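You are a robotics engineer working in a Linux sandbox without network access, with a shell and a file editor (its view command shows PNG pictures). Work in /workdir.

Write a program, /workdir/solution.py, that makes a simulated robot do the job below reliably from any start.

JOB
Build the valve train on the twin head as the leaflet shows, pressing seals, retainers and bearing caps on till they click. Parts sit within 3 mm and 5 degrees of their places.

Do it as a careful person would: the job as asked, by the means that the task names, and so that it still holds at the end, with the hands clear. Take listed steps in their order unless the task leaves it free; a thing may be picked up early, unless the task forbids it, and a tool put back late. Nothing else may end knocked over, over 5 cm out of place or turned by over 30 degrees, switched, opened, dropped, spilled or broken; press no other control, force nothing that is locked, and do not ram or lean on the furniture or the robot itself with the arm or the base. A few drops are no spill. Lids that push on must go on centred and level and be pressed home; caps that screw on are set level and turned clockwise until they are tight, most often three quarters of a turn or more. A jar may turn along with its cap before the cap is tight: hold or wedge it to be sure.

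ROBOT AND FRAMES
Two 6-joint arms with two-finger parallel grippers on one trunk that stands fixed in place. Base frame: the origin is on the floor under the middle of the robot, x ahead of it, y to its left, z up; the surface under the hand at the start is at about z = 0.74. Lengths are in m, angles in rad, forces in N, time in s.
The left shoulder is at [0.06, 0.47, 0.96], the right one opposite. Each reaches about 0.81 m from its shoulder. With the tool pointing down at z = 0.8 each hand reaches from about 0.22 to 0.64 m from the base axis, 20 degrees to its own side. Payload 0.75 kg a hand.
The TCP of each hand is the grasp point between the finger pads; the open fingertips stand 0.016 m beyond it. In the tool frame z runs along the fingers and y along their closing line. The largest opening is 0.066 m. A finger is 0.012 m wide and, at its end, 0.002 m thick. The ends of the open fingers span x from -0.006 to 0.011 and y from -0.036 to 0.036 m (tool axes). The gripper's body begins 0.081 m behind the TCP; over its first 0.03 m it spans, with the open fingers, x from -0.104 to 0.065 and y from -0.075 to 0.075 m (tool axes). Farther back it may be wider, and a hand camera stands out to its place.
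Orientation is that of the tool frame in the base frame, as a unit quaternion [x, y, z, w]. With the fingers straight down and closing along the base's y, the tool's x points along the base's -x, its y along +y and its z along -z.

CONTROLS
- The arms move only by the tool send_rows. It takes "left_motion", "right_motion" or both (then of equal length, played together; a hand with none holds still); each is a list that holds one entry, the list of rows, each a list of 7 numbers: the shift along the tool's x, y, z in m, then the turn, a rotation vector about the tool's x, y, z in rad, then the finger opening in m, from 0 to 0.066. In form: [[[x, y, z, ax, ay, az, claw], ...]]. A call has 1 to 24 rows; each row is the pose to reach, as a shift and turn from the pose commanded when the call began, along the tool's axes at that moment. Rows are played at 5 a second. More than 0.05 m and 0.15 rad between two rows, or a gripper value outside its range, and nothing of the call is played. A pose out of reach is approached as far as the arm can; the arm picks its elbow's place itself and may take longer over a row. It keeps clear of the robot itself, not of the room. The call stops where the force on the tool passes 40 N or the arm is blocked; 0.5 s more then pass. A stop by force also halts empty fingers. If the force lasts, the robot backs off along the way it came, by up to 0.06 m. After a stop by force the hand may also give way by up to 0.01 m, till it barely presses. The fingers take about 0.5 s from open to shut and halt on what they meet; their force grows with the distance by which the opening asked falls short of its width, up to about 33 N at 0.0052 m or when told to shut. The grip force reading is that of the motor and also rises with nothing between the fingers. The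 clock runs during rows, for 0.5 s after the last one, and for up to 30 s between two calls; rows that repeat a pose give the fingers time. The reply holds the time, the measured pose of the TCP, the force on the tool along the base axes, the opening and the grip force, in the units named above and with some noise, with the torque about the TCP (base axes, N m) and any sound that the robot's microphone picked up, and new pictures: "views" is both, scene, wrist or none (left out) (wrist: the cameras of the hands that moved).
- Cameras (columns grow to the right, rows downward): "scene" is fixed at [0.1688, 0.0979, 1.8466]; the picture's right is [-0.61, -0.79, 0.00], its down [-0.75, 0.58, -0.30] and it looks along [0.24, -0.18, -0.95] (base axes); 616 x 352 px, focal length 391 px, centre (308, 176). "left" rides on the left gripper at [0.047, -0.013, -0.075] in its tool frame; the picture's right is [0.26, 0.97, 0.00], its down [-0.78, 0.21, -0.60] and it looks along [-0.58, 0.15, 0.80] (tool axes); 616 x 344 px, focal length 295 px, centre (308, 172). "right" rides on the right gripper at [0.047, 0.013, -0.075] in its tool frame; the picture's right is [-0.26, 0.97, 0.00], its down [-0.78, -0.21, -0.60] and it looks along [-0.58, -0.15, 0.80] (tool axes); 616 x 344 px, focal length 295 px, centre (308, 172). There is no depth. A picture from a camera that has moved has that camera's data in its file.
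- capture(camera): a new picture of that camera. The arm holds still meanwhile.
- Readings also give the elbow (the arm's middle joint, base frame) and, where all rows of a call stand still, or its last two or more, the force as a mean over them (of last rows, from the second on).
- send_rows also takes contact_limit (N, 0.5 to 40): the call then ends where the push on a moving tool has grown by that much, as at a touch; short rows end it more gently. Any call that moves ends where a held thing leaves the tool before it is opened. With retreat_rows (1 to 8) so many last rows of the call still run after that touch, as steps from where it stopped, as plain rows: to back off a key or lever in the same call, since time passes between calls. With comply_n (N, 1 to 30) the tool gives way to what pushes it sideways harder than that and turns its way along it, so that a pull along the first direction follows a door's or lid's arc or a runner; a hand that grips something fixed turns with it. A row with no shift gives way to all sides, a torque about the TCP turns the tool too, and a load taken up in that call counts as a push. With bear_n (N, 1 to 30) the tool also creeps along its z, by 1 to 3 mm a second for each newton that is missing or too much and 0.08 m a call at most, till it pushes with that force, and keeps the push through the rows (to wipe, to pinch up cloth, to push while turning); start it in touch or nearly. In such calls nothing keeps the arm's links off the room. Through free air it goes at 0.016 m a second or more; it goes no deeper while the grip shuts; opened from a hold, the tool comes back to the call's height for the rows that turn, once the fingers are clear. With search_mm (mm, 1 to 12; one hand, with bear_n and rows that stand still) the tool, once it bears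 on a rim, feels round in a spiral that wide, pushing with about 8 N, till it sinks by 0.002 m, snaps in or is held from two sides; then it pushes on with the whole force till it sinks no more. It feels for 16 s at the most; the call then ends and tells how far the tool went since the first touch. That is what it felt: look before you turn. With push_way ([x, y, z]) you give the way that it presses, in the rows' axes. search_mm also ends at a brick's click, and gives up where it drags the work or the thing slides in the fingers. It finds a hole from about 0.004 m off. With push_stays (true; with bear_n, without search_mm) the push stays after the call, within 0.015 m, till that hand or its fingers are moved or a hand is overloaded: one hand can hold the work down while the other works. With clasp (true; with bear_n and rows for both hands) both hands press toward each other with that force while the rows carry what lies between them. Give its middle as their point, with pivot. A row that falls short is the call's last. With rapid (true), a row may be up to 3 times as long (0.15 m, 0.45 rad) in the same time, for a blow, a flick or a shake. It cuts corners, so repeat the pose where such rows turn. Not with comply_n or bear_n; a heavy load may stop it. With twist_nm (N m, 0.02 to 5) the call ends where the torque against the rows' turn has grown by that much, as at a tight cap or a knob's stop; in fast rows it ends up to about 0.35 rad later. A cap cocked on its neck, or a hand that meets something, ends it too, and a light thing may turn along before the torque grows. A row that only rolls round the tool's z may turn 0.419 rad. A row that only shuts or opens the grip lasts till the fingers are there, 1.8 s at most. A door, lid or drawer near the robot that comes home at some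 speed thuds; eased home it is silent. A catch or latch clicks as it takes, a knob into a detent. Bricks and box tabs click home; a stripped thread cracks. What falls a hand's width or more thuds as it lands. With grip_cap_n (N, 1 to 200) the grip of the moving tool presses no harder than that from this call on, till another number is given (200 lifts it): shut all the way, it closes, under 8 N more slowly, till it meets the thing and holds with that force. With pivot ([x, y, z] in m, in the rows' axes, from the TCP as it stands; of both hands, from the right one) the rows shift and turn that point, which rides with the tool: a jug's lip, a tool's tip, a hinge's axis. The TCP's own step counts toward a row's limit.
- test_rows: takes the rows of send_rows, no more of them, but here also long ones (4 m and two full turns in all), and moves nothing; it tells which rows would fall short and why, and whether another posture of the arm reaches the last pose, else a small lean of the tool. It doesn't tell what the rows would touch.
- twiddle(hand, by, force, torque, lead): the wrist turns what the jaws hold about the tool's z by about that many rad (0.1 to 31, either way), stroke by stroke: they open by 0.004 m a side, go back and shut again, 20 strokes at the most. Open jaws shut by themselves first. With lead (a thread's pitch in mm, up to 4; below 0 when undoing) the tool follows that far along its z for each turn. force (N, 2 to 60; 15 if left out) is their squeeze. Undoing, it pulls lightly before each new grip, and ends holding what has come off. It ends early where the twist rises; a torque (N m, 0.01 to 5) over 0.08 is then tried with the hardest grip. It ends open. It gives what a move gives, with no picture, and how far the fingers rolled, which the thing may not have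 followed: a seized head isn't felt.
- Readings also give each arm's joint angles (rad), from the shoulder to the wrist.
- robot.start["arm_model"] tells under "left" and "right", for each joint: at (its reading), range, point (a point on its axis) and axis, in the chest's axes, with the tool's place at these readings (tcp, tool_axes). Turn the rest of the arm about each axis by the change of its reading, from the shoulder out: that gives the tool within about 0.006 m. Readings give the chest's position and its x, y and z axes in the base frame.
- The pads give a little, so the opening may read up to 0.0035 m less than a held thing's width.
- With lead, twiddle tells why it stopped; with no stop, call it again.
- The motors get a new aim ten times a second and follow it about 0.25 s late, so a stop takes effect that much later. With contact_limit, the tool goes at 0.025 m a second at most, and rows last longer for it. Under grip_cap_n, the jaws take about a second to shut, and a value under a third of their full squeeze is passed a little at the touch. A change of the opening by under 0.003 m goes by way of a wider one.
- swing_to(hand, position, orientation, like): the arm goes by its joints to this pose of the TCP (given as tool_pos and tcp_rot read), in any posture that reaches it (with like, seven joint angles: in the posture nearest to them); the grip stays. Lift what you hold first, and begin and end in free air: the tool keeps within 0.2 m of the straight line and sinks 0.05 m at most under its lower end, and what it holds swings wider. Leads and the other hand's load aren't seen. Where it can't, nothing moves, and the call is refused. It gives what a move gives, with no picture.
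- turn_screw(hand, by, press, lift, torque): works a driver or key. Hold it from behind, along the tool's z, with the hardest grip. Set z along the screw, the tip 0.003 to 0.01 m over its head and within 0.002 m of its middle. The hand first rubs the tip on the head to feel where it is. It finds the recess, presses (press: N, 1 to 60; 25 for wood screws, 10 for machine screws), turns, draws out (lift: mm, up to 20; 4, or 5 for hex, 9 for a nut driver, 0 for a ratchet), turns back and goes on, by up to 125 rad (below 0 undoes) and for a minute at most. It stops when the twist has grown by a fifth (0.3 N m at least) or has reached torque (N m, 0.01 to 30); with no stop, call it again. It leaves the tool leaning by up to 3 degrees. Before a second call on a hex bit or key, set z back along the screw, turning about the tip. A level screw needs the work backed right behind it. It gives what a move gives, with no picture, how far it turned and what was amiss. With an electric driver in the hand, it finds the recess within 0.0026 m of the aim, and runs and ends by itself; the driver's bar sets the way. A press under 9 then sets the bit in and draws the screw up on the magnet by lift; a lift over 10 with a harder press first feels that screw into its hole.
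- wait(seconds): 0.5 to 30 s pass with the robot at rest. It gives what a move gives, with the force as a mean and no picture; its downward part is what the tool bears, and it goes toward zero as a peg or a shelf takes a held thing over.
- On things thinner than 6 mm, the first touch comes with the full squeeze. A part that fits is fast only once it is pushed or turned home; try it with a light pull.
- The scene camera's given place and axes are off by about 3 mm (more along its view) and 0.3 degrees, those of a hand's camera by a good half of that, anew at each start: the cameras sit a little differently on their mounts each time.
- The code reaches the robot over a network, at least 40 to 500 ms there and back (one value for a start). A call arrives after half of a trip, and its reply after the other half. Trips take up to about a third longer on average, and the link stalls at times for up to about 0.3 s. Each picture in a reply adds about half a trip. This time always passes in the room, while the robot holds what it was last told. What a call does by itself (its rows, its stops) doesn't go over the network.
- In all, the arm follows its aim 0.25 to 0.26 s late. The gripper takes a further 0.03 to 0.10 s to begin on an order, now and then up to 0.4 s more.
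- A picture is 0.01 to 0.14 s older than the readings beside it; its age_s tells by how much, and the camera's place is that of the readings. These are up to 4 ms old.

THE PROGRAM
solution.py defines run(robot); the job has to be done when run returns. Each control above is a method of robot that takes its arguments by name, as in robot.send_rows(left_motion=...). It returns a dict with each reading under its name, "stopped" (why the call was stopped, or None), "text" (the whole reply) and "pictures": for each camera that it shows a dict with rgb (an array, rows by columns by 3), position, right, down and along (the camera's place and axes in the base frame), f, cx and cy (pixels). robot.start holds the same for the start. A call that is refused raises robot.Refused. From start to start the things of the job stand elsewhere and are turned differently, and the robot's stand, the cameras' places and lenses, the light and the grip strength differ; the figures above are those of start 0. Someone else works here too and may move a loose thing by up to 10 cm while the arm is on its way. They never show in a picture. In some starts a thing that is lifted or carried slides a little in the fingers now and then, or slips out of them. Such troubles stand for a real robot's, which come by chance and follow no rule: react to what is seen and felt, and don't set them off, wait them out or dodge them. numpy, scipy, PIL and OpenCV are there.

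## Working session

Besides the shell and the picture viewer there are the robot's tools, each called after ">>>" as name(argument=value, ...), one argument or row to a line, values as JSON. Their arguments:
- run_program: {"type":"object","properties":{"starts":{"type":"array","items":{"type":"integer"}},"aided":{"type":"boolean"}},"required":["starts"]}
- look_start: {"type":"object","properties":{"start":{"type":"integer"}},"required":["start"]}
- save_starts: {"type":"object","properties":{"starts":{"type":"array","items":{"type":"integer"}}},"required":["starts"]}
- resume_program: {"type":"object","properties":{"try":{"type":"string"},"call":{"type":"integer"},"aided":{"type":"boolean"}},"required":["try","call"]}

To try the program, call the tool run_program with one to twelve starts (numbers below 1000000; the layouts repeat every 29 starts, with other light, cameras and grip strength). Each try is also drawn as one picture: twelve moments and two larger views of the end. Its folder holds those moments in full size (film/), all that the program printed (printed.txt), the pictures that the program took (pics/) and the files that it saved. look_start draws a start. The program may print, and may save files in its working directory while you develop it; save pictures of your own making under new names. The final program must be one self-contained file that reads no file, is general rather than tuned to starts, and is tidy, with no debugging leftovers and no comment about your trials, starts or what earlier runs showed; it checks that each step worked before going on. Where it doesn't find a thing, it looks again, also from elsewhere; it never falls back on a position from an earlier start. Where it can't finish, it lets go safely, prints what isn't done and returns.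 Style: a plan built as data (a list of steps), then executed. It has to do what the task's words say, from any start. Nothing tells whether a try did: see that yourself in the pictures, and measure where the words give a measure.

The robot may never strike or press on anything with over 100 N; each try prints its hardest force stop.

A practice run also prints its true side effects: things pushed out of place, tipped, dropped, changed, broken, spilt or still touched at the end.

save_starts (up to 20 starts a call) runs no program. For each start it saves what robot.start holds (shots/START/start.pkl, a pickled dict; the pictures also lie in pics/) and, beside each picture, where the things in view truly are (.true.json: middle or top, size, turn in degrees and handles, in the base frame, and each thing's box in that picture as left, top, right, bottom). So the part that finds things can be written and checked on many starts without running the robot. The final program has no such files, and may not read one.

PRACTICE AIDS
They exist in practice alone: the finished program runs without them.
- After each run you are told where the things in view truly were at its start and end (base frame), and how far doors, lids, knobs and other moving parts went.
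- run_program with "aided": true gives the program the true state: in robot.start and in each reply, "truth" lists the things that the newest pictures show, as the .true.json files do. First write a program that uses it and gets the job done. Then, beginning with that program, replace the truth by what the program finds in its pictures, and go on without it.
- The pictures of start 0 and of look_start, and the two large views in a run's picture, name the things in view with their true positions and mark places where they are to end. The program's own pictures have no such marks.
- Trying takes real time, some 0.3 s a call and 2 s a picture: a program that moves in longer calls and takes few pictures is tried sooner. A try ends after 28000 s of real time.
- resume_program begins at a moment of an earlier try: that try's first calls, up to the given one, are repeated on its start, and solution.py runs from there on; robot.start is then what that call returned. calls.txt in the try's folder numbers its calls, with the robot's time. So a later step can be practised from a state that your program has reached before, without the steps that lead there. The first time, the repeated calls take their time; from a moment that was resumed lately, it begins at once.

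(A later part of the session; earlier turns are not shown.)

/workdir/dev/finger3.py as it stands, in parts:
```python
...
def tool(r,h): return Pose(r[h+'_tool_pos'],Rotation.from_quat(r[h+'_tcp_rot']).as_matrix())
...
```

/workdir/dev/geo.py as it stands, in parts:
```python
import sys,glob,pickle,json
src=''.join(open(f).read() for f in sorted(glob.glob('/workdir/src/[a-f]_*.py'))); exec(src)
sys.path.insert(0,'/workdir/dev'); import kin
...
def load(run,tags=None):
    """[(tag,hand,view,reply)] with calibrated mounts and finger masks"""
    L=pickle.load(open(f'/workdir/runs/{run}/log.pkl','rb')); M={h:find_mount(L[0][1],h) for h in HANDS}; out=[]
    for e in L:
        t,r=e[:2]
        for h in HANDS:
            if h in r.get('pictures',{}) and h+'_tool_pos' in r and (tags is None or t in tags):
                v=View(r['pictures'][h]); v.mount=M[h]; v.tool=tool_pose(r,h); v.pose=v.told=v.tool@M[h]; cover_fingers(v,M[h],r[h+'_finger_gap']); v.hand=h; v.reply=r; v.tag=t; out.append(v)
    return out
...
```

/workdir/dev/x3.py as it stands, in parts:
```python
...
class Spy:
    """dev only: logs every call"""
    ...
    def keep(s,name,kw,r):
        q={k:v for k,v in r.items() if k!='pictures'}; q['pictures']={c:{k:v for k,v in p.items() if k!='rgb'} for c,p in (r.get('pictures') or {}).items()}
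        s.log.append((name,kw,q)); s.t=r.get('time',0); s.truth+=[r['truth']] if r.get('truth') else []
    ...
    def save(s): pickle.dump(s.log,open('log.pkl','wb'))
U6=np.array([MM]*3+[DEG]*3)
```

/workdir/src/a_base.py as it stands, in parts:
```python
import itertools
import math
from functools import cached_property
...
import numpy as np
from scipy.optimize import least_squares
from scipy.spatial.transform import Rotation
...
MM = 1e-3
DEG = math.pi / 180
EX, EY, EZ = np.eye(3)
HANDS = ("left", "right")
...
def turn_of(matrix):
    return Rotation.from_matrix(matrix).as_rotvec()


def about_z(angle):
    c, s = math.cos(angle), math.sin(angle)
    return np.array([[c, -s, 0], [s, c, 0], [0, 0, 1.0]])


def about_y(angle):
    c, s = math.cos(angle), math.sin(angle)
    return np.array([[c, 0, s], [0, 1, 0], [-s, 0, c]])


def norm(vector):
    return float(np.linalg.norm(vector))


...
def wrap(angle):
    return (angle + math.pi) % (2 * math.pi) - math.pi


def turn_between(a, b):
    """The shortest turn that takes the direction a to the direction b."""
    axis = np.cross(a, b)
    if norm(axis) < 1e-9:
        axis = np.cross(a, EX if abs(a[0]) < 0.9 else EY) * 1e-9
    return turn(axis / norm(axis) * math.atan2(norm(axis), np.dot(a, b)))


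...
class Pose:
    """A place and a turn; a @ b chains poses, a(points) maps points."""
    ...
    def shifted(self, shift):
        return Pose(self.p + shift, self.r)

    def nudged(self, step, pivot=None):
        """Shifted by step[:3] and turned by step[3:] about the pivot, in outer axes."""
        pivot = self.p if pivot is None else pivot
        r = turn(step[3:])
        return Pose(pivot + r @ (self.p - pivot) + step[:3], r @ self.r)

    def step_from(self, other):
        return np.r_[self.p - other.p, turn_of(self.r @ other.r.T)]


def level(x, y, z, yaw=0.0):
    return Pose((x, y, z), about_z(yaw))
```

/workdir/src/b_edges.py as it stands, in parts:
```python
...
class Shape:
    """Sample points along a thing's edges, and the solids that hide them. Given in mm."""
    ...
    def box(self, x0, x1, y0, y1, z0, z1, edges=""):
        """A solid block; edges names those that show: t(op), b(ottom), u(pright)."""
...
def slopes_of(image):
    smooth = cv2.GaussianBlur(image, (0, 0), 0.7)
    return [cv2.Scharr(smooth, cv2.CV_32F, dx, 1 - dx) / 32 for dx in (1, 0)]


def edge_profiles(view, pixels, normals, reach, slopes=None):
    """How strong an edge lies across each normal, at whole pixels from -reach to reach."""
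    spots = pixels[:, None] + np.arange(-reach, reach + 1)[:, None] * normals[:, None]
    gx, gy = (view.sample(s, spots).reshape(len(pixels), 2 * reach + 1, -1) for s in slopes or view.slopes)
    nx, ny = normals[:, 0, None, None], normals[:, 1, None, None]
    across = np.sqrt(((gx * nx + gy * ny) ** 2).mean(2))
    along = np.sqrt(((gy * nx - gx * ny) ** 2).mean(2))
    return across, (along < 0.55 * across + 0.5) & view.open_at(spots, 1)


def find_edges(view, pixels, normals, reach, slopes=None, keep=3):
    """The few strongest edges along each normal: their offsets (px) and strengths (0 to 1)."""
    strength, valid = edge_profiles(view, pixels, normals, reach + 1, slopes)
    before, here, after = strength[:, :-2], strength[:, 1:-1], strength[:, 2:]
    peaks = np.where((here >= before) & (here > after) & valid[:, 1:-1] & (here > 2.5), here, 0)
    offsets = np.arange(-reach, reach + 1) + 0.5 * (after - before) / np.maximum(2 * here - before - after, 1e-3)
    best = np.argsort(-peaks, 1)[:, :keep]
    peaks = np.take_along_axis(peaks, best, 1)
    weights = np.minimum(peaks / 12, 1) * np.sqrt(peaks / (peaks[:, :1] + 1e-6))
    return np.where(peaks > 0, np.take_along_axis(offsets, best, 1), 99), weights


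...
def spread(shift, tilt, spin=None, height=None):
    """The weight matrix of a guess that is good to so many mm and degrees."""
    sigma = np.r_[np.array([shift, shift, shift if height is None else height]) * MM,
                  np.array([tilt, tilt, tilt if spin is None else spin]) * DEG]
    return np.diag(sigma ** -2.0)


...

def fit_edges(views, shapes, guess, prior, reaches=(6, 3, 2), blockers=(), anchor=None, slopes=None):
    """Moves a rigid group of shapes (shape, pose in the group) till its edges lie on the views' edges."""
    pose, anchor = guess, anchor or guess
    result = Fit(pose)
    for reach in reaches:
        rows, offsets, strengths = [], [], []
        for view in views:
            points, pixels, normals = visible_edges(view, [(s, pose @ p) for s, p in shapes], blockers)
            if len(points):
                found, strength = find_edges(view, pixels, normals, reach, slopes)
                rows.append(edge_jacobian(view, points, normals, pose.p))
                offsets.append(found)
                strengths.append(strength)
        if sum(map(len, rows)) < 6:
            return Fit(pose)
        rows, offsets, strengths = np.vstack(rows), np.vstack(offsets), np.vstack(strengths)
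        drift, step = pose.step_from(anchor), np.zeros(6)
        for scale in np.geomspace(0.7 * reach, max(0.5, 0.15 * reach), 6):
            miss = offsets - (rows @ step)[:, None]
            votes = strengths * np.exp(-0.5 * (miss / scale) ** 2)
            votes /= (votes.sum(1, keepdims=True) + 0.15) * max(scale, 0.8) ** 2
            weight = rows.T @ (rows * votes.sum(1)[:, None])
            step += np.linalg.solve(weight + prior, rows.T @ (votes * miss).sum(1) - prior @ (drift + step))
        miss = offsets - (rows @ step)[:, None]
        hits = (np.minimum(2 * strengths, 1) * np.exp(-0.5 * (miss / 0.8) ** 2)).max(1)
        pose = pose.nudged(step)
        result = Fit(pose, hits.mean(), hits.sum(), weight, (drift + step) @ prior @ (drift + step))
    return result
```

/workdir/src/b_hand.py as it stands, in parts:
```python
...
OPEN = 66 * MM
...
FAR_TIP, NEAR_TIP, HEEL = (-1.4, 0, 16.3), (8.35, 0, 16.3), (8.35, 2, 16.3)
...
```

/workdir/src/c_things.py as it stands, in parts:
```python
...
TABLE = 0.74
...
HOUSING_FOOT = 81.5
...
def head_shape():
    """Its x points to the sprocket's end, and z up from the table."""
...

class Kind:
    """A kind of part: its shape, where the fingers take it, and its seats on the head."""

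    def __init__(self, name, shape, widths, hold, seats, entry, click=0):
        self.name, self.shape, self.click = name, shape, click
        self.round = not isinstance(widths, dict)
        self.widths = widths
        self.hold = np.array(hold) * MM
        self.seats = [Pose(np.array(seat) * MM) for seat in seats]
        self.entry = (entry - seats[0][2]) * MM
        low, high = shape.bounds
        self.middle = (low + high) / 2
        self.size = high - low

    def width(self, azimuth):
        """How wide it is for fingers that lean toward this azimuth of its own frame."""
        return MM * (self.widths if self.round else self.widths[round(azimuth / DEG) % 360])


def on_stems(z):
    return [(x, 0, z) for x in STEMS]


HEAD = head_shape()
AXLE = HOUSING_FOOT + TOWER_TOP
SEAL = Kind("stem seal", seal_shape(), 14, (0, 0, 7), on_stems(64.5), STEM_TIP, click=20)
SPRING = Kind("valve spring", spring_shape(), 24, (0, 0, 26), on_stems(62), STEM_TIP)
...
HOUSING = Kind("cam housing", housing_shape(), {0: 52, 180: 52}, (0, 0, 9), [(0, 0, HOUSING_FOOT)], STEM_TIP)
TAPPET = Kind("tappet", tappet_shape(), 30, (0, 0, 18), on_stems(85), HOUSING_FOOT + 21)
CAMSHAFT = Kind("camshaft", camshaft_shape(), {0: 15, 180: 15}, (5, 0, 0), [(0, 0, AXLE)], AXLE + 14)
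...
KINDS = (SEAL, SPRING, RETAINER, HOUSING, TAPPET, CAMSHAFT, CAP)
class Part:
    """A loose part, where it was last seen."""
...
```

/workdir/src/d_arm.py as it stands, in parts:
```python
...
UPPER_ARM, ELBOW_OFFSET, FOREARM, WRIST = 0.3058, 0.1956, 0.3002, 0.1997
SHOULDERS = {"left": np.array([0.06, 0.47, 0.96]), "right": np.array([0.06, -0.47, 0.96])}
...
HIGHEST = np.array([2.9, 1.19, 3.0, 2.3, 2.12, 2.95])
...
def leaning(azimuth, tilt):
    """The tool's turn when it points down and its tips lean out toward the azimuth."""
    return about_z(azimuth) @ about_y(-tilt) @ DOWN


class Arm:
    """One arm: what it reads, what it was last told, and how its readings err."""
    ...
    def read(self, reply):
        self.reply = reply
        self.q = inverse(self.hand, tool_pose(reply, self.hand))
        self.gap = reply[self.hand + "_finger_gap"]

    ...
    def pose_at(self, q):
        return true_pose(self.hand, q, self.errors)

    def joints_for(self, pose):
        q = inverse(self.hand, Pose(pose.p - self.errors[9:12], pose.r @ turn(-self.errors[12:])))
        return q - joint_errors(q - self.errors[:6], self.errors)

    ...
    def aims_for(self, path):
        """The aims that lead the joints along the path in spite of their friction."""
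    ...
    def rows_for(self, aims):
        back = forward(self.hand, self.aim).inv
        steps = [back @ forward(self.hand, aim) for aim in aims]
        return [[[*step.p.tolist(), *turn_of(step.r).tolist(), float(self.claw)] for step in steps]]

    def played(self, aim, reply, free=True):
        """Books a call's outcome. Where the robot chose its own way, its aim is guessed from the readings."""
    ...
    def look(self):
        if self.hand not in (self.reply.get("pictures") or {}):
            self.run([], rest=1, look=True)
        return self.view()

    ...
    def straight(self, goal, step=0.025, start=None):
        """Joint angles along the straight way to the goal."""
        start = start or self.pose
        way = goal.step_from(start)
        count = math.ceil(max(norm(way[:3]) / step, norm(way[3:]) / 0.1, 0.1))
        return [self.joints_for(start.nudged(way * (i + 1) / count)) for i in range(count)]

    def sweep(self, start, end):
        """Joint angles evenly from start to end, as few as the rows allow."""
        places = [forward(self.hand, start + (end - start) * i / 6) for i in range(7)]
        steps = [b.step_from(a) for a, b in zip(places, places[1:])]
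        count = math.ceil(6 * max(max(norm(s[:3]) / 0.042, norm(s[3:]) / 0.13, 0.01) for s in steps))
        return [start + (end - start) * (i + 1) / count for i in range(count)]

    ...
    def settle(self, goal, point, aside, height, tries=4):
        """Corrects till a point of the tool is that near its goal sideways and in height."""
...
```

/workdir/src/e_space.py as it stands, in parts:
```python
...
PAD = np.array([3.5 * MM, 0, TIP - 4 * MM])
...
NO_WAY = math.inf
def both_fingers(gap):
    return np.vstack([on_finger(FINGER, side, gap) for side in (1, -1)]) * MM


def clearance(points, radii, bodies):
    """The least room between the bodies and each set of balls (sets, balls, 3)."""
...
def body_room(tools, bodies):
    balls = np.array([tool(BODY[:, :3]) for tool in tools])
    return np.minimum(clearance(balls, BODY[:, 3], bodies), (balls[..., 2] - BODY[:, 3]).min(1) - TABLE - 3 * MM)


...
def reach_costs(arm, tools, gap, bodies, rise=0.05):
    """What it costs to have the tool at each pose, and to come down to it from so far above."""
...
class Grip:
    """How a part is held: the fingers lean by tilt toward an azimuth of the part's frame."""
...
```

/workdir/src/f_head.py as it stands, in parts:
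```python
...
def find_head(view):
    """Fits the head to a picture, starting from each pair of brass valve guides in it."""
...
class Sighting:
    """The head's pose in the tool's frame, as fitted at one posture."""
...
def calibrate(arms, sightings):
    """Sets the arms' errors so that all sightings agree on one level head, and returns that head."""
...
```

>>> run_program(
  starts=[0,11,19,23],
  aided=true,
)

```text
start 0: the program ran to its end; ended at 15 s after 7 calls; force stops 0; side effects: none; picture: runs/008_start0/film.png
truly, at the start (base frame, m): blue valve spring middle [0.502, 0.292, 0.764], turned 38.0 degrees; bucket tappet middle [0.292, 0.2, 0.752], turned 151.0 degrees; blue valve spring middle [0.289, 0.273, 0.758], turned 108.0 degrees; bucket tappet middle [0.331, 0.024, 0.752], turned -180.0 degrees; blue valve spring middle [0.569, 0.278, 0.764], turned 83.0 degrees; bucket tappet middle [0.4, 0.413, 0.752], turned -102.0 degrees; blue valve spring middle [0.359, 0.2, 0.764], turned -88.0 degrees; bucket tappet middle [0.439, 0.313, 0.758], turned -170.0 degrees; cam housing middle [0.339, -0.334, 0.764], turned -91.0 degrees; camshaft middle [0.445, -0.361, 0.77], turned -102.0 degrees; stem seal middle [0.319, 0.345, 0.752], turned -105.0 degrees; spring retainer middle [0.371, 0.081, 0.745], turned -160.0 degrees; stem seal middle [0.618, 0.248, 0.746], turned 96.0 degrees; spring retainer middle [0.584, -0.082, 0.745], turned 162.0 degrees; spring retainer middle [0.381, 0.313, 0.751], turned -76.0 degrees; spring retainer middle [0.354, -0.028, 0.745], turned 148.0 degrees
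truly, at the end (base frame, m): blue valve spring middle [0.502, 0.292, 0.764], turned 38.0 degrees; bucket tappet middle [0.292, 0.2, 0.752], turned 151.0 degrees; blue valve spring middle [0.289, 0.273, 0.758], turned 108.0 degrees; bucket tappet middle [0.331, 0.024, 0.752], turned -180.0 degrees; blue valve spring middle [0.359, 0.2, 0.764], turned -88.0 degrees; bucket tappet middle [0.439, 0.313, 0.758], turned -170.0 degrees; cam housing middle [0.339, -0.334, 0.764], turned -91.0 degrees; camshaft middle [0.445, -0.361, 0.77], turned -102.0 degrees; stem seal middle [0.319, 0.345, 0.752], turned -105.0 degrees; spring retainer middle [0.371, 0.081, 0.745], turned -160.0 degrees; stem seal middle [0.618, 0.248, 0.746], turned 96.0 degrees; spring retainer middle [0.584, -0.082, 0.745], turned 162.0 degrees; stem seal middle [0.285, 0.117, 0.746], turned -103.0 degrees; spring retainer middle [0.381, 0.313, 0.751], turned -76.0 degrees; stem seal middle [0.316, -0.091, 0.746], turned 130.0 degrees; spring retainer middle [0.354, -0.028, 0.745], turned 148.0 degrees
7 [ 0.47393136 -0.04567488  0.74      ] -89.71661193987822 0.40227203939830203

start 11: the program ran to its end; ended at 19 s after 7 calls; force stops 0; side effects: none; picture: runs/008_start11/film.png
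truly, at the start (base frame, m): blue valve spring middle [0.535, 0.164, 0.764], turned 33.0 degrees; bucket tappet middle [0.474, 0.381, 0.756], turned -136.0 degrees; blue valve spring middle [0.399, 0.427, 0.758], turned 22.0 degrees; bucket tappet middle [0.392, 0.187, 0.758], turned -8.0 degrees; blue valve spring middle [0.626, 0.241, 0.758], turned -148.0 degrees; bucket tappet middle [0.592, 0.05, 0.752], turned -68.0 degrees; blue valve spring middle [0.375, -0.041, 0.758], turned 119.0 degrees; bucket tappet middle [0.643, 0.324, 0.752], turned -105.0 degrees; cam housing middle [0.339, -0.311, 0.764], turned -70.0 degrees; camshaft middle [0.566, -0.428, 0.756], turned 73.0 degrees; stem seal middle [0.534, 0.357, 0.752], turned 61.0 degrees; spring retainer middle [0.622, 0.12, 0.745], turned -160.0 degrees; stem seal middle [0.333, 0.389, 0.747], turned -7.0 degrees; spring retainer middle [0.333, 0.076, 0.745], turned -168.0 degrees; stem seal middle [0.577, 0.092, 0.746], turned 17.0 degrees; spring retainer middle [0.344, 0.293, 0.751], turned 44.0 degrees
truly, at the end (base frame, m): blue valve spring middle [0.535, 0.164, 0.764], turned 33.0 degrees; bucket tappet middle [0.474, 0.381, 0.756], turned -136.0 degrees; blue valve spring middle [0.399, 0.427, 0.758], turned 22.0 degrees; bucket tappet middle [0.392, 0.187, 0.758], turned -8.0 degrees; blue valve spring middle [0.626, 0.241, 0.758], turned -148.0 degrees; bucket tappet middle [0.592, 0.05, 0.752], turned -68.0 degrees; blue valve spring middle [0.375, -0.041, 0.758], turned 119.0 degrees; bucket tappet middle [0.643, 0.324, 0.752], turned -105.0 degrees; cam housing middle [0.339, -0.311, 0.764], turned -70.0 degrees; camshaft middle [0.566, -0.428, 0.756], turned 73.0 degrees; stem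 seal middle [0.534, 0.357, 0.752], turned 61.0 degrees; spring retainer middle [0.622, 0.12, 0.745], turned -160.0 degrees; stem seal middle [0.333, 0.389, 0.747], turned -7.0 degrees; spring retainer middle [0.333, 0.076, 0.745], turned -168.0 degrees; stem seal middle [0.577, 0.092, 0.746], turned 17.0 degrees; spring retainer middle [0.344, 0.293, 0.751], turned 44.0 degrees
8 [ 0.47257628 -0.04934061  0.74      ] -89.55601779945147 0.4642464870747641

start 19: the program ran to its end; ended at 15 s after 7 calls; force stops 0; side effects: none; picture: runs/008_start19/film.png
truly, at the start (base frame, m): blue valve spring middle [0.385, 0.391, 0.758], turned -137.0 degrees; bucket tappet middle [0.231, 0.251, 0.752], turned 90.0 degrees; blue valve spring middle [0.284, 0.008, 0.758], turned 25.0 degrees; bucket tappet middle [0.505, 0.092, 0.758], turned -26.0 degrees; blue valve spring middle [0.324, 0.374, 0.758], turned 83.0 degrees; bucket tappet middle [0.554, -0.115, 0.752], turned -142.0 degrees; blue valve spring middle [0.263, 0.412, 0.758], turned -95.0 degrees; bucket tappet middle [0.335, 0.035, 0.752], turned -161.0 degrees; cam housing middle [0.333, -0.444, 0.764], turned 87.0 degrees; camshaft middle [0.436, -0.447, 0.77], turned -79.0 degrees; spring retainer middle [0.344, -0.021, 0.745], turned -144.0 degrees; spring retainer middle [0.576, 0.32, 0.745], turned 24.0 degrees; spring retainer middle [0.412, 0.265, 0.751], turned 78.0 degrees; stem seal middle [0.326, -0.097, 0.746], turned 114.0 degrees; spring retainer middle [0.247, -0.139, 0.745], turned -81.0 degrees; bearing cap middle [0.559, -0.322, 0.749], turned 148.0 degrees
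truly, at the end (base frame, m): blue valve spring middle [0.385, 0.391, 0.758], turned -137.0 degrees; bucket tappet middle [0.231, 0.251, 0.752], turned 90.0 degrees; blue valve spring middle [0.284, 0.008, 0.758], turned 25.0 degrees; bucket tappet middle [0.505, 0.092, 0.758], turned -26.0 degrees; blue valve spring middle [0.324, 0.374, 0.758], turned 83.0 degrees; bucket tappet middle [0.554, -0.115, 0.752], turned -142.0 degrees; blue valve spring middle [0.263, 0.412, 0.758], turned -95.0 degrees; bucket tappet middle [0.335, 0.035, 0.752], turned -161.0 degrees; cam housing middle [0.333, -0.444, 0.764], turned 87.0 degrees; camshaft middle [0.436, -0.447, 0.77], turned -79.0 degrees; spring retainer middle [0.344, -0.021, 0.745], turned -144.0 degrees; stem seal middle [0.331, 0.123, 0.752], turned 94.0 degrees; spring retainer middle [0.576, 0.32, 0.745], turned 24.0 degrees; stem seal middle [0.231, 0.104, 0.746], turned 137.0 degrees; spring retainer middle [0.412, 0.265, 0.751], turned 78.0 degrees; stem seal middle [0.326, -0.097, 0.746], turned 114.0 degrees
7 [ 0.42495832 -0.09913983  0.74      ] -89.93240594382492 0.9345895210598438

start 23: the program ran to its end; ended at 16 s after 7 calls; force stops 0; side effects: none; picture: runs/008_start23/film.png
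truly, at the start (base frame, m): blue valve spring middle [0.53, 0.103, 0.758], turned 35.0 degrees; bucket tappet middle [0.404, 0.224, 0.758], turned 34.0 degrees; blue valve spring middle [0.554, 0.203, 0.764], turned 148.0 degrees; bucket tappet middle [0.645, -0.086, 0.752], turned 78.0 degrees; blue valve spring middle [0.321, 0.4, 0.752], turned -2.0 degrees; bucket tappet middle [0.589, 0.054, 0.752], turned 124.0 degrees; blue valve spring middle [0.468, 0.114, 0.752], turned 178.0 degrees; bucket tappet middle [0.318, 0.021, 0.752], turned 88.0 degrees; cam housing middle [0.345, -0.396, 0.764], turned -80.0 degrees; camshaft middle [0.526, -0.338, 0.756], turned 103.0 degrees; stem seal middle [0.359, 0.191, 0.752], turned 131.0 degrees; spring retainer middle [0.338, 0.094, 0.745], turned -123.0 degrees; stem seal middle [0.486, 0.25, 0.752], turned -28.0 degrees; spring retainer middle [0.363, 0.387, 0.75], turned 170.0 degrees; stem seal middle [0.283, -0.092, 0.746], turned 82.0 degrees; spring retainer middle [0.709, 0.299, 0.745], turned -18.0 degrees
truly, at the end (base frame, m): blue valve spring middle [0.53, 0.103, 0.758], turned 35.0 degrees; bucket tappet middle [0.404, 0.224, 0.758], turned 34.0 degrees; blue valve spring middle [0.554, 0.203, 0.764], turned 148.0 degrees; bucket tappet middle [0.645, -0.086, 0.752], turned 78.0 degrees; blue valve spring middle [0.321, 0.4, 0.752], turned -2.0 degrees; bucket tappet middle [0.589, 0.054, 0.752], turned 124.0 degrees; blue valve spring middle [0.468, 0.114, 0.752], turned 178.0 degrees; bucket tappet middle [0.318, 0.021, 0.752], turned 88.0 degrees; cam housing middle [0.345, -0.396, 0.764], turned -80.0 degrees; camshaft middle [0.526, -0.338, 0.756], turned 103.0 degrees; stem seal middle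 [0.359, 0.191, 0.752], turned 131.0 degrees; spring retainer middle [0.338, 0.094, 0.745], turned -123.0 degrees; stem seal middle [0.486, 0.25, 0.752], turned -28.0 degrees; spring retainer middle [0.363, 0.387, 0.75], turned 170.0 degrees; stem seal middle [0.283, -0.092, 0.746], turned 82.0 degrees; spring retainer middle [0.709, 0.299, 0.745], turned -18.0 degrees
6 [ 0.47710155 -0.05623161  0.74      ] -90.46320078289301 0.4820885684802578
```

```bash
cd /workdir; python - <<'EOF'
s=open('src/b_edges.py').read()
s=s.replace('def edge_profiles(view, pixels, normals, reach, slopes=None):','def edge_profiles(view, pixels, normals, reach):').replace('for s in slopes or view.slopes','for s in view.slopes')
s=s.replace('def find_edges(view, pixels, normals, reach, slopes=None, keep=3):','def find_edges(view, pixels, normals, reach, keep=3):').replace('reach + 1, slopes)','reach + 1)')
s=s.replace(', anchor=None, slopes=None):',', anchor=None):').replace('normals, reach, slopes)','normals, reach)')
open('src/b_edges.py','w').write(s)
s=open('src/a_base.py').read()
s=s.replace('import itertools\n','import copy\nimport itertools\n').replace('import least_squares','import least_squares, linear_sum_assignment')
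open('src/a_base.py','w').write(s)
s=open('src/c_things.py').read()
s=s.replace('''        self.size = high - low
''','''        self.size = high - low
        self.spins = np.arange(24) * 15 * DEG if self.round else (0,) if "shaft" in name else (0, math.pi)
''')
open('src/c_things.py','w').write(s)
EOF
cat >> src/e_space.py <<'EOF'


class Move:
    """One carry of a part by one arm, to a seat or (seat None) to a spot on the table."""

    def __init__(self, cost=NO_WAY, arm=None, part=None, grip=None, source=None, target=None, seat=None):
        self.cost, self.arm, self.part, self.grip = cost, arm, part, grip
        self.source, self.target, self.seat = source, target, seat


def by_cost(moves):
    return min(moves, key=lambda move: move.cost, default=Move())


def resting(kind, x, y, heading, lean=0.0):
    """The pose of a part with its middle over (x, y) that just touches the table."""
    r = about_z(heading) @ about_y(lean)
    half = kind.size / 2
    return Pose(np.array([x, y, TABLE + abs(r[2, 2]) * half[2] + math.sin(abs(lean)) * half[0]]) - r @ kind.middle, r)


class Planner:
    """Chooses arms, grips and stops on the table for the world as it stands."""

    TILTS = np.array([4, 13, 22, 30, 37, 43, 48]) * DEG
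    HEADINGS = np.arange(16) * math.pi / 8

    def __init__(self, arms, world):
        self.arms, self.world = arms, world
        self.known = {}

    def cheapest(self, arm, poses, grip, gap, bodies):
        if norm((poses[0].p - SHOULDERS[arm.hand])[:2]) > 0.78:
            return NO_WAY, None
        costs = reach_costs(arm, [over_table(pose @ grip.tool) for pose in poses], gap, bodies)
        return costs.min(), poses[costs.argmin()]

    def grips(self, part):
        """The grips that suit the way a part lies, each with the poses of the part that it may start from."""
        kind = part.kind
        if part.lean < 55 * DEG:
            poses = [part.pose @ level(0, 0, 0, spin) for spin in kind.spins]
            sides = (0,) if kind.round else [a * DEG for a in kind.widths if a < 180 or len(kind.spins) == 1]
            return [(Grip(kind, side, tilt), poses) for side in sides for tilt in self.TILTS]
        axis = part.pose.r[:, 2]
        heading = math.atan2(axis[1], axis[0])
        if part.lean > 150 * DEG:
            poses = [part.pose @ level(0, 0, 0, spin) for spin in kind.spins]
            return [(Grip(kind, 0, math.pi + tilt * DEG), poses) for tilt in (-40, -32, 35, 45)]
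        ways = [(side, Pose(part.pose.p, about_z(heading + (side < 0) * math.pi) @ about_y(side * part.lean)))
                for side in (1, -1)]
        return [(Grip(kind, 0, side * part.lean + tilt * DEG), [pose])
                for side, pose in ways for tilt in (-42, -35, -27, -12, 4, 18, 32, 40, 47)]

    def pickups(self, part, original=None):
        bodies = self.world.bodies(without=original or part)
        moves = []
        for arm, (grip, poses) in itertools.product(self.arms, self.grips(part)):
            if body_room([Pose((0, 0, 2)) @ grip.tool], [(part.kind.shape, Pose((0, 0, 2)))])[0] > 5 * MM:
                cost, source = self.cheapest(arm, poses, grip, grip.opening, bodies)
                if cost < NO_WAY:
                    moves.append(Move(cost + abs(source.r[2, 1]) * 4, arm, part, grip, source))
        return moves

    def seating(self, pickup, seat):
        arm, grip = pickup.arm, pickup.grip
        if not 0 <= grip.tilt <= self.TILTS[-1] or grip.azimuth % math.pi:
            return Move()
        key = (arm, seat, grip.azimuth, grip.tilt)
        if key not in self.known:
            poses = [self.world.head @ seat @ level(0, 0, 0, spin) for spin in grip.kind.spins]
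            self.known[key] = self.cheapest(arm, poses, grip, grip.parting, self.world.bodies(without=pickup.part))
        cost, target = self.known[key]
        cost += pickup.cost + (grip.tilt / (22 * DEG)) ** 2
        return Move(cost, arm, pickup.part, grip, pickup.source, target, seat)

    def onward(self, part, original, seats):
        """What it would still cost to seat a part from where it is to be put down."""
        pickups = self.pickups(part, original)
        if part.lean < 55 * DEG:
            return by_cost(self.seating(pickup, seat) for pickup in pickups for seat in seats).cost
        return 20 + min((p.cost for p in pickups if abs(wrap(p.grip.tilt)) < 56 * DEG), default=NO_WAY)

    def setdowns(self, pickup):
        """The leans at which a part so held can be let go, each with the lean at which it then comes to rest."""
        tilt = pickup.grip.tilt
        if abs(wrap(tilt)) < 66 * DEG:
            return [(wrap(tilt) - np.clip(wrap(tilt), -40 * DEG, 47 * DEG), 0)]
        rest = math.copysign(math.pi / 2, wrap(tilt))
        return [(wrap(tilt) - np.clip(wrap(tilt) - rest, -40 * DEG, 47 * DEG), rest)]

    def staging(self, part, seats):
        """The best carry to a free spot on the table from which the part is nearer to being seated."""
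        kind, best = part.kind, Move()
        bodies = self.world.bodies(without=part)
        pickups = sorted(self.pickups(part), key=lambda move: move.cost + abs(wrap(move.grip.tilt)))[:5]
        spots, onward = self.world.free_spots(part), {}
        for pickup, (x, y, headings) in itertools.product(pickups, spots):
            for lean, rest in self.setdowns(pickup):
                poses = [resting(kind, x, y, heading, lean) for heading in headings]
                tools = [over_table(pose @ pickup.grip.tool) for pose in poses]
                costs = pickup.cost + reach_costs(pickup.arm, tools, pickup.grip.opening, bodies)
                costs += 20 * abs(lean - rest) + abs(wrap(pickup.grip.tilt - lean))
                for i in np.argsort(costs)[:1 if kind.round and not rest else 6]:
                    if costs[i] + (20 if rest else 0) < best.cost:
                        key = (x, y, rest, headings[i] if rest or not kind.round else 0)
                        if key not in onward:
                            onward[key] = self.onward(Part(kind, resting(kind, x, y, key[3], rest)), part, seats)
                        if costs[i] + onward[key] < best.cost:
                            best = Move(costs[i] + onward[key], pickup.arm, part, pickup.grip, pickup.source, poses[i])
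        return best

    def next_move(self, parts, seats):
        """Shares the parts out over the seats, and returns the easiest carry that this calls for."""
        detour = 9.0
        table = [[by_cost(self.seating(pickup, seat) for pickup in pickups) for seat in seats]
                 for pickups in map(self.pickups, parts)]
        costs = np.array([[min(move.cost, detour) + 3 * part.failures for move in row] for part, row in zip(parts, table)])
        for i, j in sorted(zip(*linear_sum_assignment(costs)), key=lambda pair: costs[pair]):
            move = table[i][j]
            if move.cost >= detour:
                staged = self.staging(parts[i], [seats[j]])
                move = staged if staged.cost + 3 < move.cost else move
            if move.cost < NO_WAY:
                return move
        return None


def over_table(tool, floor=TABLE):
    """The tool's pose, raised as far as its fingertips need to clear the floor."""
    lowest = min(tool(np.array([FAR_TIP, NEAR_TIP]) * MM)[:, 2])
    return tool.shifted(max(floor + 1 * MM - lowest, 0) * EZ)
EOF
cat > src/g_world.py <<'EOF'


# ---------------------------------------------------------------- what is known of the table

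def leaflet_shape():
    shape = Shape()
    for z in range(0, 270, 45):
        shape.box(0.3 * z, 200, -420, 420, z, z + 45)
    return shape


class World:
    def __init__(self):
        self.head = None
        self.parts = []
        self.seated = []
        self.fixtures = [(leaflet_shape(), level(0.70, -0.2, TABLE))]
        self.board = None

    def assembly(self):
        """The head and what has been seated on it, in the head's frame."""
        return [(HEAD, Pose())] + [(kind.shape, seat) for kind, seat in self.seated]

    def bodies(self, without=None):
        return (self.fixtures + [(shape, self.head @ seat) for shape, seat in self.assembly()]
                + [(part.kind.shape, part.pose) for part in self.parts if part is not without])

    def free_spots(self, part):
        """Some spots spread over the mat where the part has room, each with the headings that fit."""
        kind, bodies = part.kind, self.bodies(without=part)
        grid = np.array([(x, y) for x in np.arange(0.25, 0.6, 0.015) for y in np.arange(-0.45, 0.46, 0.015)])
        headings = Planner.HEADINGS
        along = np.linspace(-1, 1, 9) * max(kind.size[0] - kind.size[1], 0) / 2
        radius = max(kind.size[1], kind.size[2] * kind.round) / 2
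        room = []
        for heading in headings[:8] if along.any() else headings[:1]:
            spine = grid[:, None] + along[:, None] * (math.cos(heading), math.sin(heading))
            points = np.concatenate([spine, np.full(spine.shape[:2] + (1,), TABLE + 3 * MM)], 2)
            room.append(np.minimum(clearance(points, radius, bodies), spine[..., 0].min(1) - radius - 0.21))
        room = np.resize(room, (len(headings), len(grid))).T
        merit = np.minimum(room.max(1), 0.03) - 0.02 * abs(grid[:, 1])
        merit[room.max(1) < 12 * MM] = -1
        spots = []
        while len(spots) < 9 and merit.max() > -1:
            i = merit.argmax()
            spots.append((*grid[i], headings[room[i] >= 12 * MM]))
            merit[np.linalg.norm(grid - grid[i], axis=1) < 0.09] = -1
        return spots
EOF
cat > src/h_job.py <<'EOF'


# ---------------------------------------------------------------- doing it

# Places of the left tool (x, y, z, azimuth, tilt) from which its camera covers its half of the table.
SURVEY = ((0.50, 0.40, 1.04, 45, -25), (0.45, 0.40, 1.04, 0, -25), (0.25, 0.45, 0.98, -75, -25),
          (0.40, 0.25, 0.98, -75, 0), (0.50, 0.20, 0.98, -90, 0), (0.45, 0.20, 0.98, -120, -12),
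          (0.50, 0.20, 0.98, -135, -12))
PARKED = (0.38, 0.42, 0.99, -10, 0)


def mirrored(arm, x, y, z, azimuth, tilt):
    side = 1 if arm.hand == "left" else -1
    return Pose((x, side * y, z), leaning(side * azimuth * DEG, tilt * DEG))


def in_axes(weight, r):
    """A weight matrix given in the axes r, in base axes."""
    both = np.kron(np.eye(2), r)
    return both @ weight @ both.T


def coil_view(view, pose):
    """The view with springs as solid shapes: their blue, closed up between the coils."""
    _, green, blue = np.moveaxis(view.tone, 2, 0)
    blueness = np.clip((blue - green) / (blue + green + 20), 0.14, 0.27) * 600
    size = int(np.clip(9 * MM * view.f / view.depth(pose.p), 3, 31)) | 1
    solid = copy.copy(view)
    solid.slopes = slopes_of(cv2.morphologyEx(blueness, cv2.MORPH_CLOSE,
                                              cv2.getStructuringElement(cv2.MORPH_ELLIPSE, (size, size))))
    return solid


def fit_part(kind, views, guess, prior, reaches, blockers=(), anchor=None):
    """Fits a part, turning it about the point where it is held."""
    views = [coil_view(view, guess) for view in views] if kind is SPRING else views
    pivot = Pose(kind.hold)
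    fit = fit_edges(views, [(kind.shape, pivot.inv)], guess @ pivot, prior, reaches, blockers, (anchor or guess) @ pivot)
    fit.pose = fit.pose @ pivot.inv
    return fit


class Job:
    def __init__(self, robot):
        self.robot = robot
        self.arms = [Arm(robot, hand) for hand in HANDS]
        self.world = World()
        self.sightings = []

    def both_to(self, place, look=False):
        aims = [arm.aims_for(arm.sweep(arm.q, arm.joints_for(mirrored(arm, *place)))) for arm in self.arms]
        count = max(map(len, aims)) + 1
        aims = [(a + a[-1:] * count)[:count] for a in aims]
        for first in range(0, count, 24):
            chunks = [a[first:first + 24] for a in aims]
            rows = {arm.hand + "_motion": arm.rows_for(chunk) for arm, chunk in zip(self.arms, chunks)}
            reply = self.robot.send_rows(**rows, **({"views": "wrist"} if look and first + 24 >= count else {}))
            for arm, chunk in zip(self.arms, chunks):
                arm.played(chunk[-1], reply)
            if reply["stopped"]:
                break

    def survey(self):
        views = []
        for place in SURVEY:
            self.both_to(place, look=True)
            views += [arm.look() for arm in self.arms]
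        for view in views:
            fit = find_head(view)
            if fit.share > 0.5 and fit.count > 150:
                self.sightings.append(Sighting(view, fit))
        self.world.head = calibrate(self.arms, self.sightings)
        for view in views:
            view.pose = view.arm.pose_at(view.q) @ view.arm.mount
        self.both_to(PARKED)
        return views

    def lifted(self, arm, q, height):
        """The posture q with the shoulder raised till the tool is at least that high."""
        q = q.copy()
        for _ in range(3):
            pose = arm.pose_at(q)
            out = norm((pose.p - WRIST * pose.r[:, 2] - SHOULDERS[arm.hand])[:2])
            rise = np.clip((height - pose.p[2]) / max(out, 0.2), 0, 0.4)
            q[1] -= rise
            q[4] = min(q[4] + rise * math.cos(q[3]), HIGHEST[4])
        return q

    def travel(self, arm, goal, load=None, without=None, look=False):
        """Goes to the goal by the lowest way that clears everything. load: points of what is held."""
        bodies = self.world.bodies(without)
        end = arm.joints_for(goal)
        points = both_fingers(max(arm.claw, arm.gap))[::3]
        points = points if load is None else np.vstack([points, load])
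        for height in np.r_[0, np.arange(0.84, 1.07, 0.035)]:
            corners = [arm.q, self.lifted(arm, arm.q, height), self.lifted(arm, end, height), end]
            path = [q for a, b in zip(corners, corners[1:]) if norm(b - a) > 1e-3 for q in arm.sweep(a, b)] or [end]
            fine = [arm.q] + [a + (b - a) * s for a, b in zip([arm.q] + path, path) for s in (0.34, 0.67, 1)]
            tools = [arm.pose_at(q) for q in fine]
            moved = np.array([tool(points) for tool in tools])
            room = np.minimum(np.minimum(clearance(moved, 0, bodies), body_room(tools, bodies)),
                              moved[..., 2].min(1) - TABLE)
            away = [np.linalg.norm(moved[:, 0, :2] - moved[i, 0, :2], axis=1) for i in (0, -1)]
            needed = np.minimum(np.minimum(room[0] + away[0] / 4, room[-1] + away[1] / 4) - 3 * MM, 22 * MM)
            if (room >= needed).all():
                break
        return arm.run(path, rest=int(look), look=look)

    def make_way(self, arm):
        for other in self.arms:
            if other is not arm and norm(other.pose.p - mirrored(other, *PARKED).p) > 0.08:
                self.travel(other, mirrored(other, *PARKED))

    def refit(self, part, views, reaches):
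        blockers = [body for body in self.world.bodies(without=part) if norm(body[1].p - part.pose.p) < 0.25]
        fit = fit_part(part.kind, views, part.pose, spread(6, 1, 4, 1.5), reaches, blockers, self.anchor)
        self.robot.note("refit", fit.share, fit.count, fit.pose.step_from(self.anchor) / U6)
        part.pose = fit.pose
        return fit

    def take(self, move):
        """Picks the part up. Returns its pose in the tool's frame, or None."""
        arm, part, grip, kind = move.arm, move.part, move.grip, move.part.kind
        part.pose = self.anchor = move.source
        arm.claw = OPEN
        self.travel(arm, over_table(part.pose @ grip.tool).shifted(0.06 * EZ), look=True)
        views = [arm.look()]
        self.refit(part, views, (10, 6, 3, 2))
        arm.claw = grip.opening
        goal = over_table(part.pose @ grip.tool)
        arm.run(arm.straight(goal.shifted(5 * MM * EZ)), rest=1, look=True)
        views.append(arm.look())
        self.refit(part, views, (5, 3, 2))
        goal = over_table(part.pose @ grip.tool)
        self.robot.note("near", arm.miss(goal, PAD) / MM)
        arm.settle(goal, PAD, 1.2 * MM, 0.9 * MM, 3)
        self.robot.note("at", arm.miss(goal, PAD) / MM)
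        before = arm.pose
        arm.grip(0)
        self.robot.note("shut", arm.gap / MM, arm.pose.step_from(before) / U6, arm.reply[arm.hand + "_grip_force"])
        if abs(arm.gap - grip.width + 2.5 * MM) > 3 * MM:
            return None
        held = arm.pose.inv @ part.pose
        across = held.r @ about_z(grip.azimuth) @ EY
        held = held.nudged(np.r_[0, -held(kind.hold)[1], 0, turn_of(turn_between(across, EY))], held(kind.hold))
        arm.run(arm.straight(arm.pose.shifted(0.05 * EZ)))
        return held

    def check_hold(self, arm, kind, held, view, reaches):
        prior = in_axes(np.diag((np.array([1.5, 0.3, 1.5, 0.7, 3, 0.7]) * U6) ** -2.0), arm.pose.r)
        fit = fit_part(kind, [view], arm.pose @ held, prior, reaches)
        new = arm.pose.inv @ fit.pose
        self.robot.note("hold", fit.share, fit.count, (new @ Pose(kind.hold)).step_from(held @ Pose(kind.hold)) / U6)
        return new

    def sight_head(self, view, guess, carried, reaches):
        shapes = [(shape, seat) for shape, seat in self.world.assembly() if shape is not SPRING.shape]
        blockers = carried + [(SPRING.shape, guess @ seat) for kind, seat in self.world.seated if kind is SPRING]
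        lift = Pose((0, 0, 0.09))
        fit = fit_edges([view], [(shape, lift.inv @ seat) for shape, seat in shapes], guess @ lift, spread(1.5, 0.4),
                        reaches, blockers)
        self.robot.note("head", fit.share, fit.count, fit.pose.step_from(guess @ lift) / U6)
        return fit.pose @ lift.inv

    def seat(self, move, held):
        arm, kind, grip = move.arm, move.part.kind, move.grip
        place = self.world.head.inv @ move.target
        head = self.world.head

        def goal(height):
            return (head @ place @ held.inv).shifted(height * EZ)

        corners = np.array(list(itertools.product(*np.linspace(*kind.shape.bounds, 3).T)))
        self.travel(arm, goal(kind.entry + 22 * MM), held(corners), move.part, look=True)
        geometric = held
        for height, reaches in ((3 * MM, (8, 5, 3, 2)), (None, (3, 2))):
            view = arm.look()
            held = self.check_hold(arm, kind, held, view, reaches)
            head = self.sight_head(view, head, [(kind.shape, arm.pose @ held)], reaches)
            if height:
                arm.run(arm.straight(goal(kind.entry + height)), rest=1, look=True)
        for i in range(5):
            miss = arm.miss(goal(kind.entry + 1.5 * MM), held.p)
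            self.robot.note("align", miss / MM)
            if norm(miss[:2]) < 0.6 * MM:
                break
            arm.run([arm.joints_for(goal(kind.entry + 1.5 * MM))])
        state = lambda tag: self.robot.note(tag, -arm.miss(goal(0), held.p) / MM, np.array(arm.reply[arm.hand + "_wrist_force"]), arm.gap / MM)
        depth = max(kind.entry - 10 * MM, 0)
        arm.run(arm.straight(goal(depth), step=3 * MM))
        state("in %.0f" % (depth / MM))
        down = (arm.pose.r.T @ -EZ).tolist()
        if -arm.miss(goal(depth), held.p)[2] > 4.5 * MM:
            arm.run([], rest=4, bear_n=8, search_mm=3, push_way=down)
            state("searched")
        if depth:
            arm.run(arm.straight(goal(8 * MM if kind is TAPPET else 0), step=8 * MM))
            state("down")
        if kind.click:
            arm.run([], rest=8, bear_n=kind.click, push_way=down, look=True)
            state("pressed")
        arm.grip(grip.parting)
        arm.run(arm.straight(arm.pose.shifted((kind.entry + 25 * MM) * EZ)))
        arm.grip(OPEN, look=True)
        self.world.parts.remove(move.part)
        self.world.seated.append((kind, move.seat))

    def set_down(self, move, held):
        arm, kind = move.arm, move.part.kind
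        goal = over_table(move.target @ held.inv)
        corners = np.array(list(itertools.product(*np.linspace(*kind.shape.bounds, 3).T)))
        self.travel(arm, goal.shifted(0.045 * EZ), held(corners), move.part)
        arm.run(arm.straight(goal.shifted(5 * MM * EZ)))
        arm.run(arm.straight(goal.shifted(-1.5 * MM * EZ), step=3 * MM))
        self.robot.note("set", -arm.miss(goal, held.p) / MM)
        p = (arm.pose @ held)(kind.middle)
        move.part.pose = resting(kind, p[0], p[1], (arm.pose @ held).yaw)
        arm.grip(move.grip.opening)
        arm.run(arm.straight(arm.pose.shifted(0.05 * EZ)))

    def install(self, kind):
        for _ in range(10):
            seats = [seat for seat in kind.seats if (kind, seat) not in self.world.seated]
            parts = [part for part in self.world.parts if part.kind is kind]
            if not seats or not parts:
                return
            move = Planner(self.arms, self.world).next_move(parts, seats)
            if move is None:
                self.robot.note("NO MOVE", kind.name)
                return
            self.robot.note("==", kind.name, move.arm.hand, "cost", move.cost, "tilt", move.grip.tilt / DEG, move.source.p * 100,
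                            "to", move.seat.p / MM if move.seat else move.target.p * 100)
            self.make_way(move.arm)
            held = self.take(move)
            if held is None:
                move.arm.grip(OPEN)
                move.arm.run(move.arm.straight(move.arm.pose.shifted(0.05 * EZ)))
                self.world.parts.remove(move.part)
            elif move.seat:
                self.seat(move, held)
            else:
                self.set_down(move, held)
EOF
cat >> dev/x3.py <<'EOF'
def truth_parts(lists,world):
    T=[]
    for l in lists:
        for t in l:
            if 'centre' in t and not any(t['name']==u['name'] and norm(np.subtract(t['centre'],u['centre']))<.004 for u in T): T.append(t)
    for t in T:
        k=[k for k in KINDS if k.name.split()[-1]==t['name'].split()[-1]]
        if k:
            k=k[0]; r=about_z(t['yaw']*DEG); world.parts.append(Part(k,Pose(np.array(t['centre'])-r@k.middle,r)))
        elif 'board' in t['name'] or 'rest' in t['name']:
            s=Shape(); a,b,c=np.array(t['size'])*500; s.box(-a,a,-b,b,-c,c); world.fixtures.append((s,level(*t['centre'],t['yaw']*DEG)))
    return T
EOF
cat > dev/exp1.py <<'EOF'

def run(robot):
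    R=Spy(robot)
    try:
        job=Job(R); job.survey(); truth_parts(R.truth,job.world); R.note([sum(p.kind is k for p in job.world.parts) for k in KINDS])
        for k in KINDS[:3]: job.install(k); R.save()
    finally: R.save()
EOF
cat >> dev/geo.py <<'EOF'
exec(open('/workdir/dev/x3.py').read())
def replay(run):
    """replies of a Spy log with their pictures"""
    L=pickle.load(open(f'/workdir/runs/{run}/log.pkl','rb'))
    class Lazy(dict):
        def __missing__(s,k): s['rgb']=cv2.imread(s['file'])[...,::-1]; return s['rgb']
    for i,(n,kw,r) in enumerate(L):
        for c in r['pictures']: r['pictures'][c]=Lazy(r['pictures'][c],file=f'/workdir/runs/{run}/pics/{i:03d}_{c}.png')
    return L
class Fake:
    """plays a log back, whatever is asked"""
    class Refused(Exception): pass
    def __init__(s,run): s.L=replay(run); s.start=s.L[0][2]; s.n=0; s.truth=[r['truth'] for n,k,r in s.L[:8] if r.get('truth')]; s.quiet=False
    def send_rows(s,**k): s.n=min(s.n+1,len(s.L)-1); return s.L[s.n][2]
    def note(s,*a):
        if not s.quiet:
            with np.printoptions(precision=1): print(f'[{s.n}]',*[round(float(x),2) if isinstance(x,(float,np.floating)) else x for x in a])
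EOF
sed -i "s#\[a-f\]_\*.py#[a-h]_*.py#" dev/geo.py
cat > dev/t_plan.py <<'EOF'
exec(open('/workdir/dev/geo.py').read())
R=Fake('008_start0'); job=Job(R); job.survey(); T=truth_parts(R.truth,job.world); print([t for t in T if 'board' in t['name'] or 'rest' in t['name']],[sum(p.kind is k for p in job.world.parts) for k in KINDS])
W=job.world
for kind in KINDS:
    for _ in range(10):
        seats=[s for s in kind.seats if (kind,s) not in W.seated]; parts=[p for p in W.parts if p.kind is kind]
        if not seats or not parts: break
        t=time.process_time(); m=Planner(job.arms,W).next_move(parts,seats)
        if m is None: print('none',kind.name); break
        print(kind.name,m.arm.hand,round(m.cost,1),round(m.grip.tilt/DEG),m.source.p[:2],round((m.source@m.grip.tool).yaw/DEG+180),'->',m.seat.p[0] if m.seat else m.target.p[:2],round((m.target@m.grip.tool).yaw/DEG+180),round(time.process_time()-t,2))
        if m.seat: W.parts.remove(m.part); W.seated.append((kind,m.seat))
        else: m.part.pose=m.target
EOF
ls runs/008_start0/pics | head -20 | tr '\n' ' '; python dev/t_plan.py
```

```text
000_left.json 000_left.png 000_right.json 000_right.png 000_scene.json 000_scene.png 001_left.json 001_left.png 001_right.json 001_right.png 002_left.json 002_left.png 002_right.json 002_right.png 003_left.json 003_left.png 003_right.json 003_right.png 005_left.json 005_left.png [ WARN:0@1.365] global loadsave.cpp:275 findDecoder imread_('/workdir/runs/008_start0/pics/004_left.png'): can't open/read file: check file path/integrity
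Traceback (most recent call last):
  File "/workdir/dev/t_plan.py", line 2, in <module>
    R=Fake('008_start0'); job=Job(R); job.survey(); T=truth_parts(R.truth,job.world); print([t for t in T if 'board' in t['name'] or 'rest' in t['name']],[sum(p.kind is k for p in job.world.parts) for k in KINDS])
                                      ~~~~~~~~~~^^
  File "<string>", line 1179, in survey
  File "<string>", line 739, in look
  File "<string>", line 689, in view
  File "<string>", line 232, in __init__
  File "<string>", line 64, in __missing__
TypeError: 'NoneType' object is not subscriptable
```

```bash
cd /workdir; python - <<'EOF'
s=open('dev/geo.py').read()
s=s.replace('''    for i,(n,kw,r) in enumerate(L):
        for c in r['pictures']: r['pictures'][c]=Lazy(r['pictures'][c],file=f'/workdir/runs/{run}/pics/{i:03d}_{c}.png')''','''    F={c:sorted(glob.glob(f'/workdir/runs/{run}/pics/*_{c}.png'),key=lambda f:int(f.split('/')[-1].split('_')[0])) for c in ('left','right','scene')}
    for i,(n,kw,r) in enumerate(L):
        for c in r['pictures']: r['pictures'][c]=Lazy(r['pictures'][c],file=F[c].pop(0) if F[c] else None)''')
open('dev/geo.py','w').write(s)
EOF
cat runs/008_start0/calls.txt | cut -c1-150 | head -5; wc -l src/*; python dev/t_plan.py
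```

```text
1 2.6 s send_rows
2 4.9 s send_rows
3 8.2 s send_rows
4 10.5 s send_rows
5 12.2 s send_rows
   97 src/a_base.py
  298 src/b_edges.py
   49 src/b_hand.py
  162 src/c_things.py
  165 src/d_arm.py
  226 src/e_space.py
   67 src/f_head.py
   48 src/g_world.py
  242 src/h_job.py
 1354 total
[{'name': 'camshaft rest', 'centre': [0.447, -0.356, 0.755], 'size': [0.22, 0.044, 0.031], 'yaw': -102.0, 'tilt': 0, 'foot_top_z': [0.74, 0.771]}] [4, 4, 4, 1, 4, 1, 2]
stem seal right 0.6 4 [ 0.32 -0.09] 55 -> 0.063 45 0.91
stem seal right 1.5 13 [0.28 0.12] 62 -> 0.021 45 0.63
stem seal left 1.8 13 [0.32 0.34] 75 -> -0.063 300 0.25
stem seal left 2.4 22 [0.62 0.25] 336 -> -0.021 300 0.11
valve spring left 0.4 13 [0.5  0.29] 338 -> -0.063 315 0.6
valve spring left 1.3 22 [0.57 0.28] 338 -> -0.021 300 0.45
valve spring left 2.7 30 [0.29 0.27] 33 -> 0.021 300 0.31
valve spring left 4.7 37 [0.36 0.2 ] 47 -> 0.063 285 0.15
spring retainer right 0.8 4 [ 0.35 -0.03] 58 -> 0.063 45 0.97
spring retainer right 1.5 13 [0.37 0.08] 65 -> -0.021 45 0.67
spring retainer left 1.5 13 [0.38 0.31] 44 -> -0.063 315 0.32
spring retainer right 3.5 22 [ 0.58 -0.08] 72 -> 0.021 45 0.1
cam housing right 1.0 4 [ 0.34 -0.33] 89 -> 0.0 90 0.03
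none tappet
none camshaft
bearing cap right 0.4 4 [ 0.55 -0.34] 342 -> 0.09820000000000001 90 0.06
bearing cap right 1.6 22 [ 0.63 -0.16] 54 -> [0.28 0.09] 67 2.39
bearing cap left 1.0 13 [0.28 0.09] 338 -> -0.09820000000000001 270 0.06
```

```bash
cd /workdir; python - <<'EOF'
s=open('src/c_things.py').read()
s=s.replace('entry, click=0):','entry, click=0, drop=0):').replace('self.name, self.shape, self.click = name, shape, click','self.name, self.shape, self.click, self.drop = name, shape, click, drop * MM')
s=s.replace('on_stems(85), HOUSING_FOOT + 21)','on_stems(85), HOUSING_FOOT + 21, drop=8)')
s=s.replace('''class Kind:''','''def rest_shape():
    shape = Shape()
    shape.box(-110, 110, -22, 22, 0, 6, "t")
    for end in (1, -1):
        shape.box(end * 90, end * 106, -20, 20, 6, 31)
    return shape


class Kind:''')
s=s.replace('HEAD = head_shape()\n','HEAD, REST = head_shape(), rest_shape()\n')
open('src/c_things.py','w').write(s)
s=open('src/e_space.py').read()
s=s.replace('seat @ level(0, 0, 0, spin) for','seat @ level(0, 0, grip.kind.drop, spin) for')
open('src/e_space.py','w').write(s)
s=open('src/h_job.py').read()
s=s.replace('place = self.world.head.inv @ move.target','place = (self.world.head.inv @ move.target).shifted(-kind.drop * EZ)').replace('goal(8 * MM if kind is TAPPET else 0)','goal(kind.drop)')
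open('src/h_job.py','w').write(s)
s=open('dev/x3.py').read()
s=s.replace("elif 'board' in t['name'] or 'rest' in t['name']:","elif 'rest' in t['name']: world.fixtures.append((REST,level(*t['centre'][:2],TABLE,t['yaw']*DEG)))\n        elif 'board' in t['name']:")
open('dev/x3.py','w').write(s)
EOF
python dev/t_plan.py | tail -n +14; sed -i 's/KINDS\[:3\]/KINDS/' dev/exp1.py; cat > mk.sh <<'EOF'
#!/bin/sh
cd /workdir; cat src/[a-h]_*.py dev/x3.py ${1:-dev/exp1.py} > solution.py; python -c "import solution"; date
EOF
chmod +x mk.sh; ./mk.sh
```

```text
cam housing right 1.0 4 [ 0.34 -0.33] 89 -> 0.0 90 0.03
tappet right 0.8 4 [0.33 0.02] 60 -> 0.063 75 0.96
tappet left 1.9 13 [0.44 0.31] 25 -> -0.063 285 0.57
tappet left 2.9 22 [0.4  0.41] 78 -> -0.021 315 0.38
tappet left 4.1 30 [0.29 0.2 ] 31 -> 0.021 315 0.2
camshaft right 0.9 13 [ 0.45 -0.35] 78 -> 0.0 90 0.05
bearing cap right 0.4 4 [ 0.55 -0.34] 342 -> 0.09820000000000001 90 0.09
bearing cap right 1.5 22 [ 0.63 -0.16] 54 -> [0.36 0.06] 45 2.68
bearing cap left 0.8 13 [0.36 0.06] 315 -> -0.09820000000000001 270 0.07
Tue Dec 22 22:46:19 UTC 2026
```

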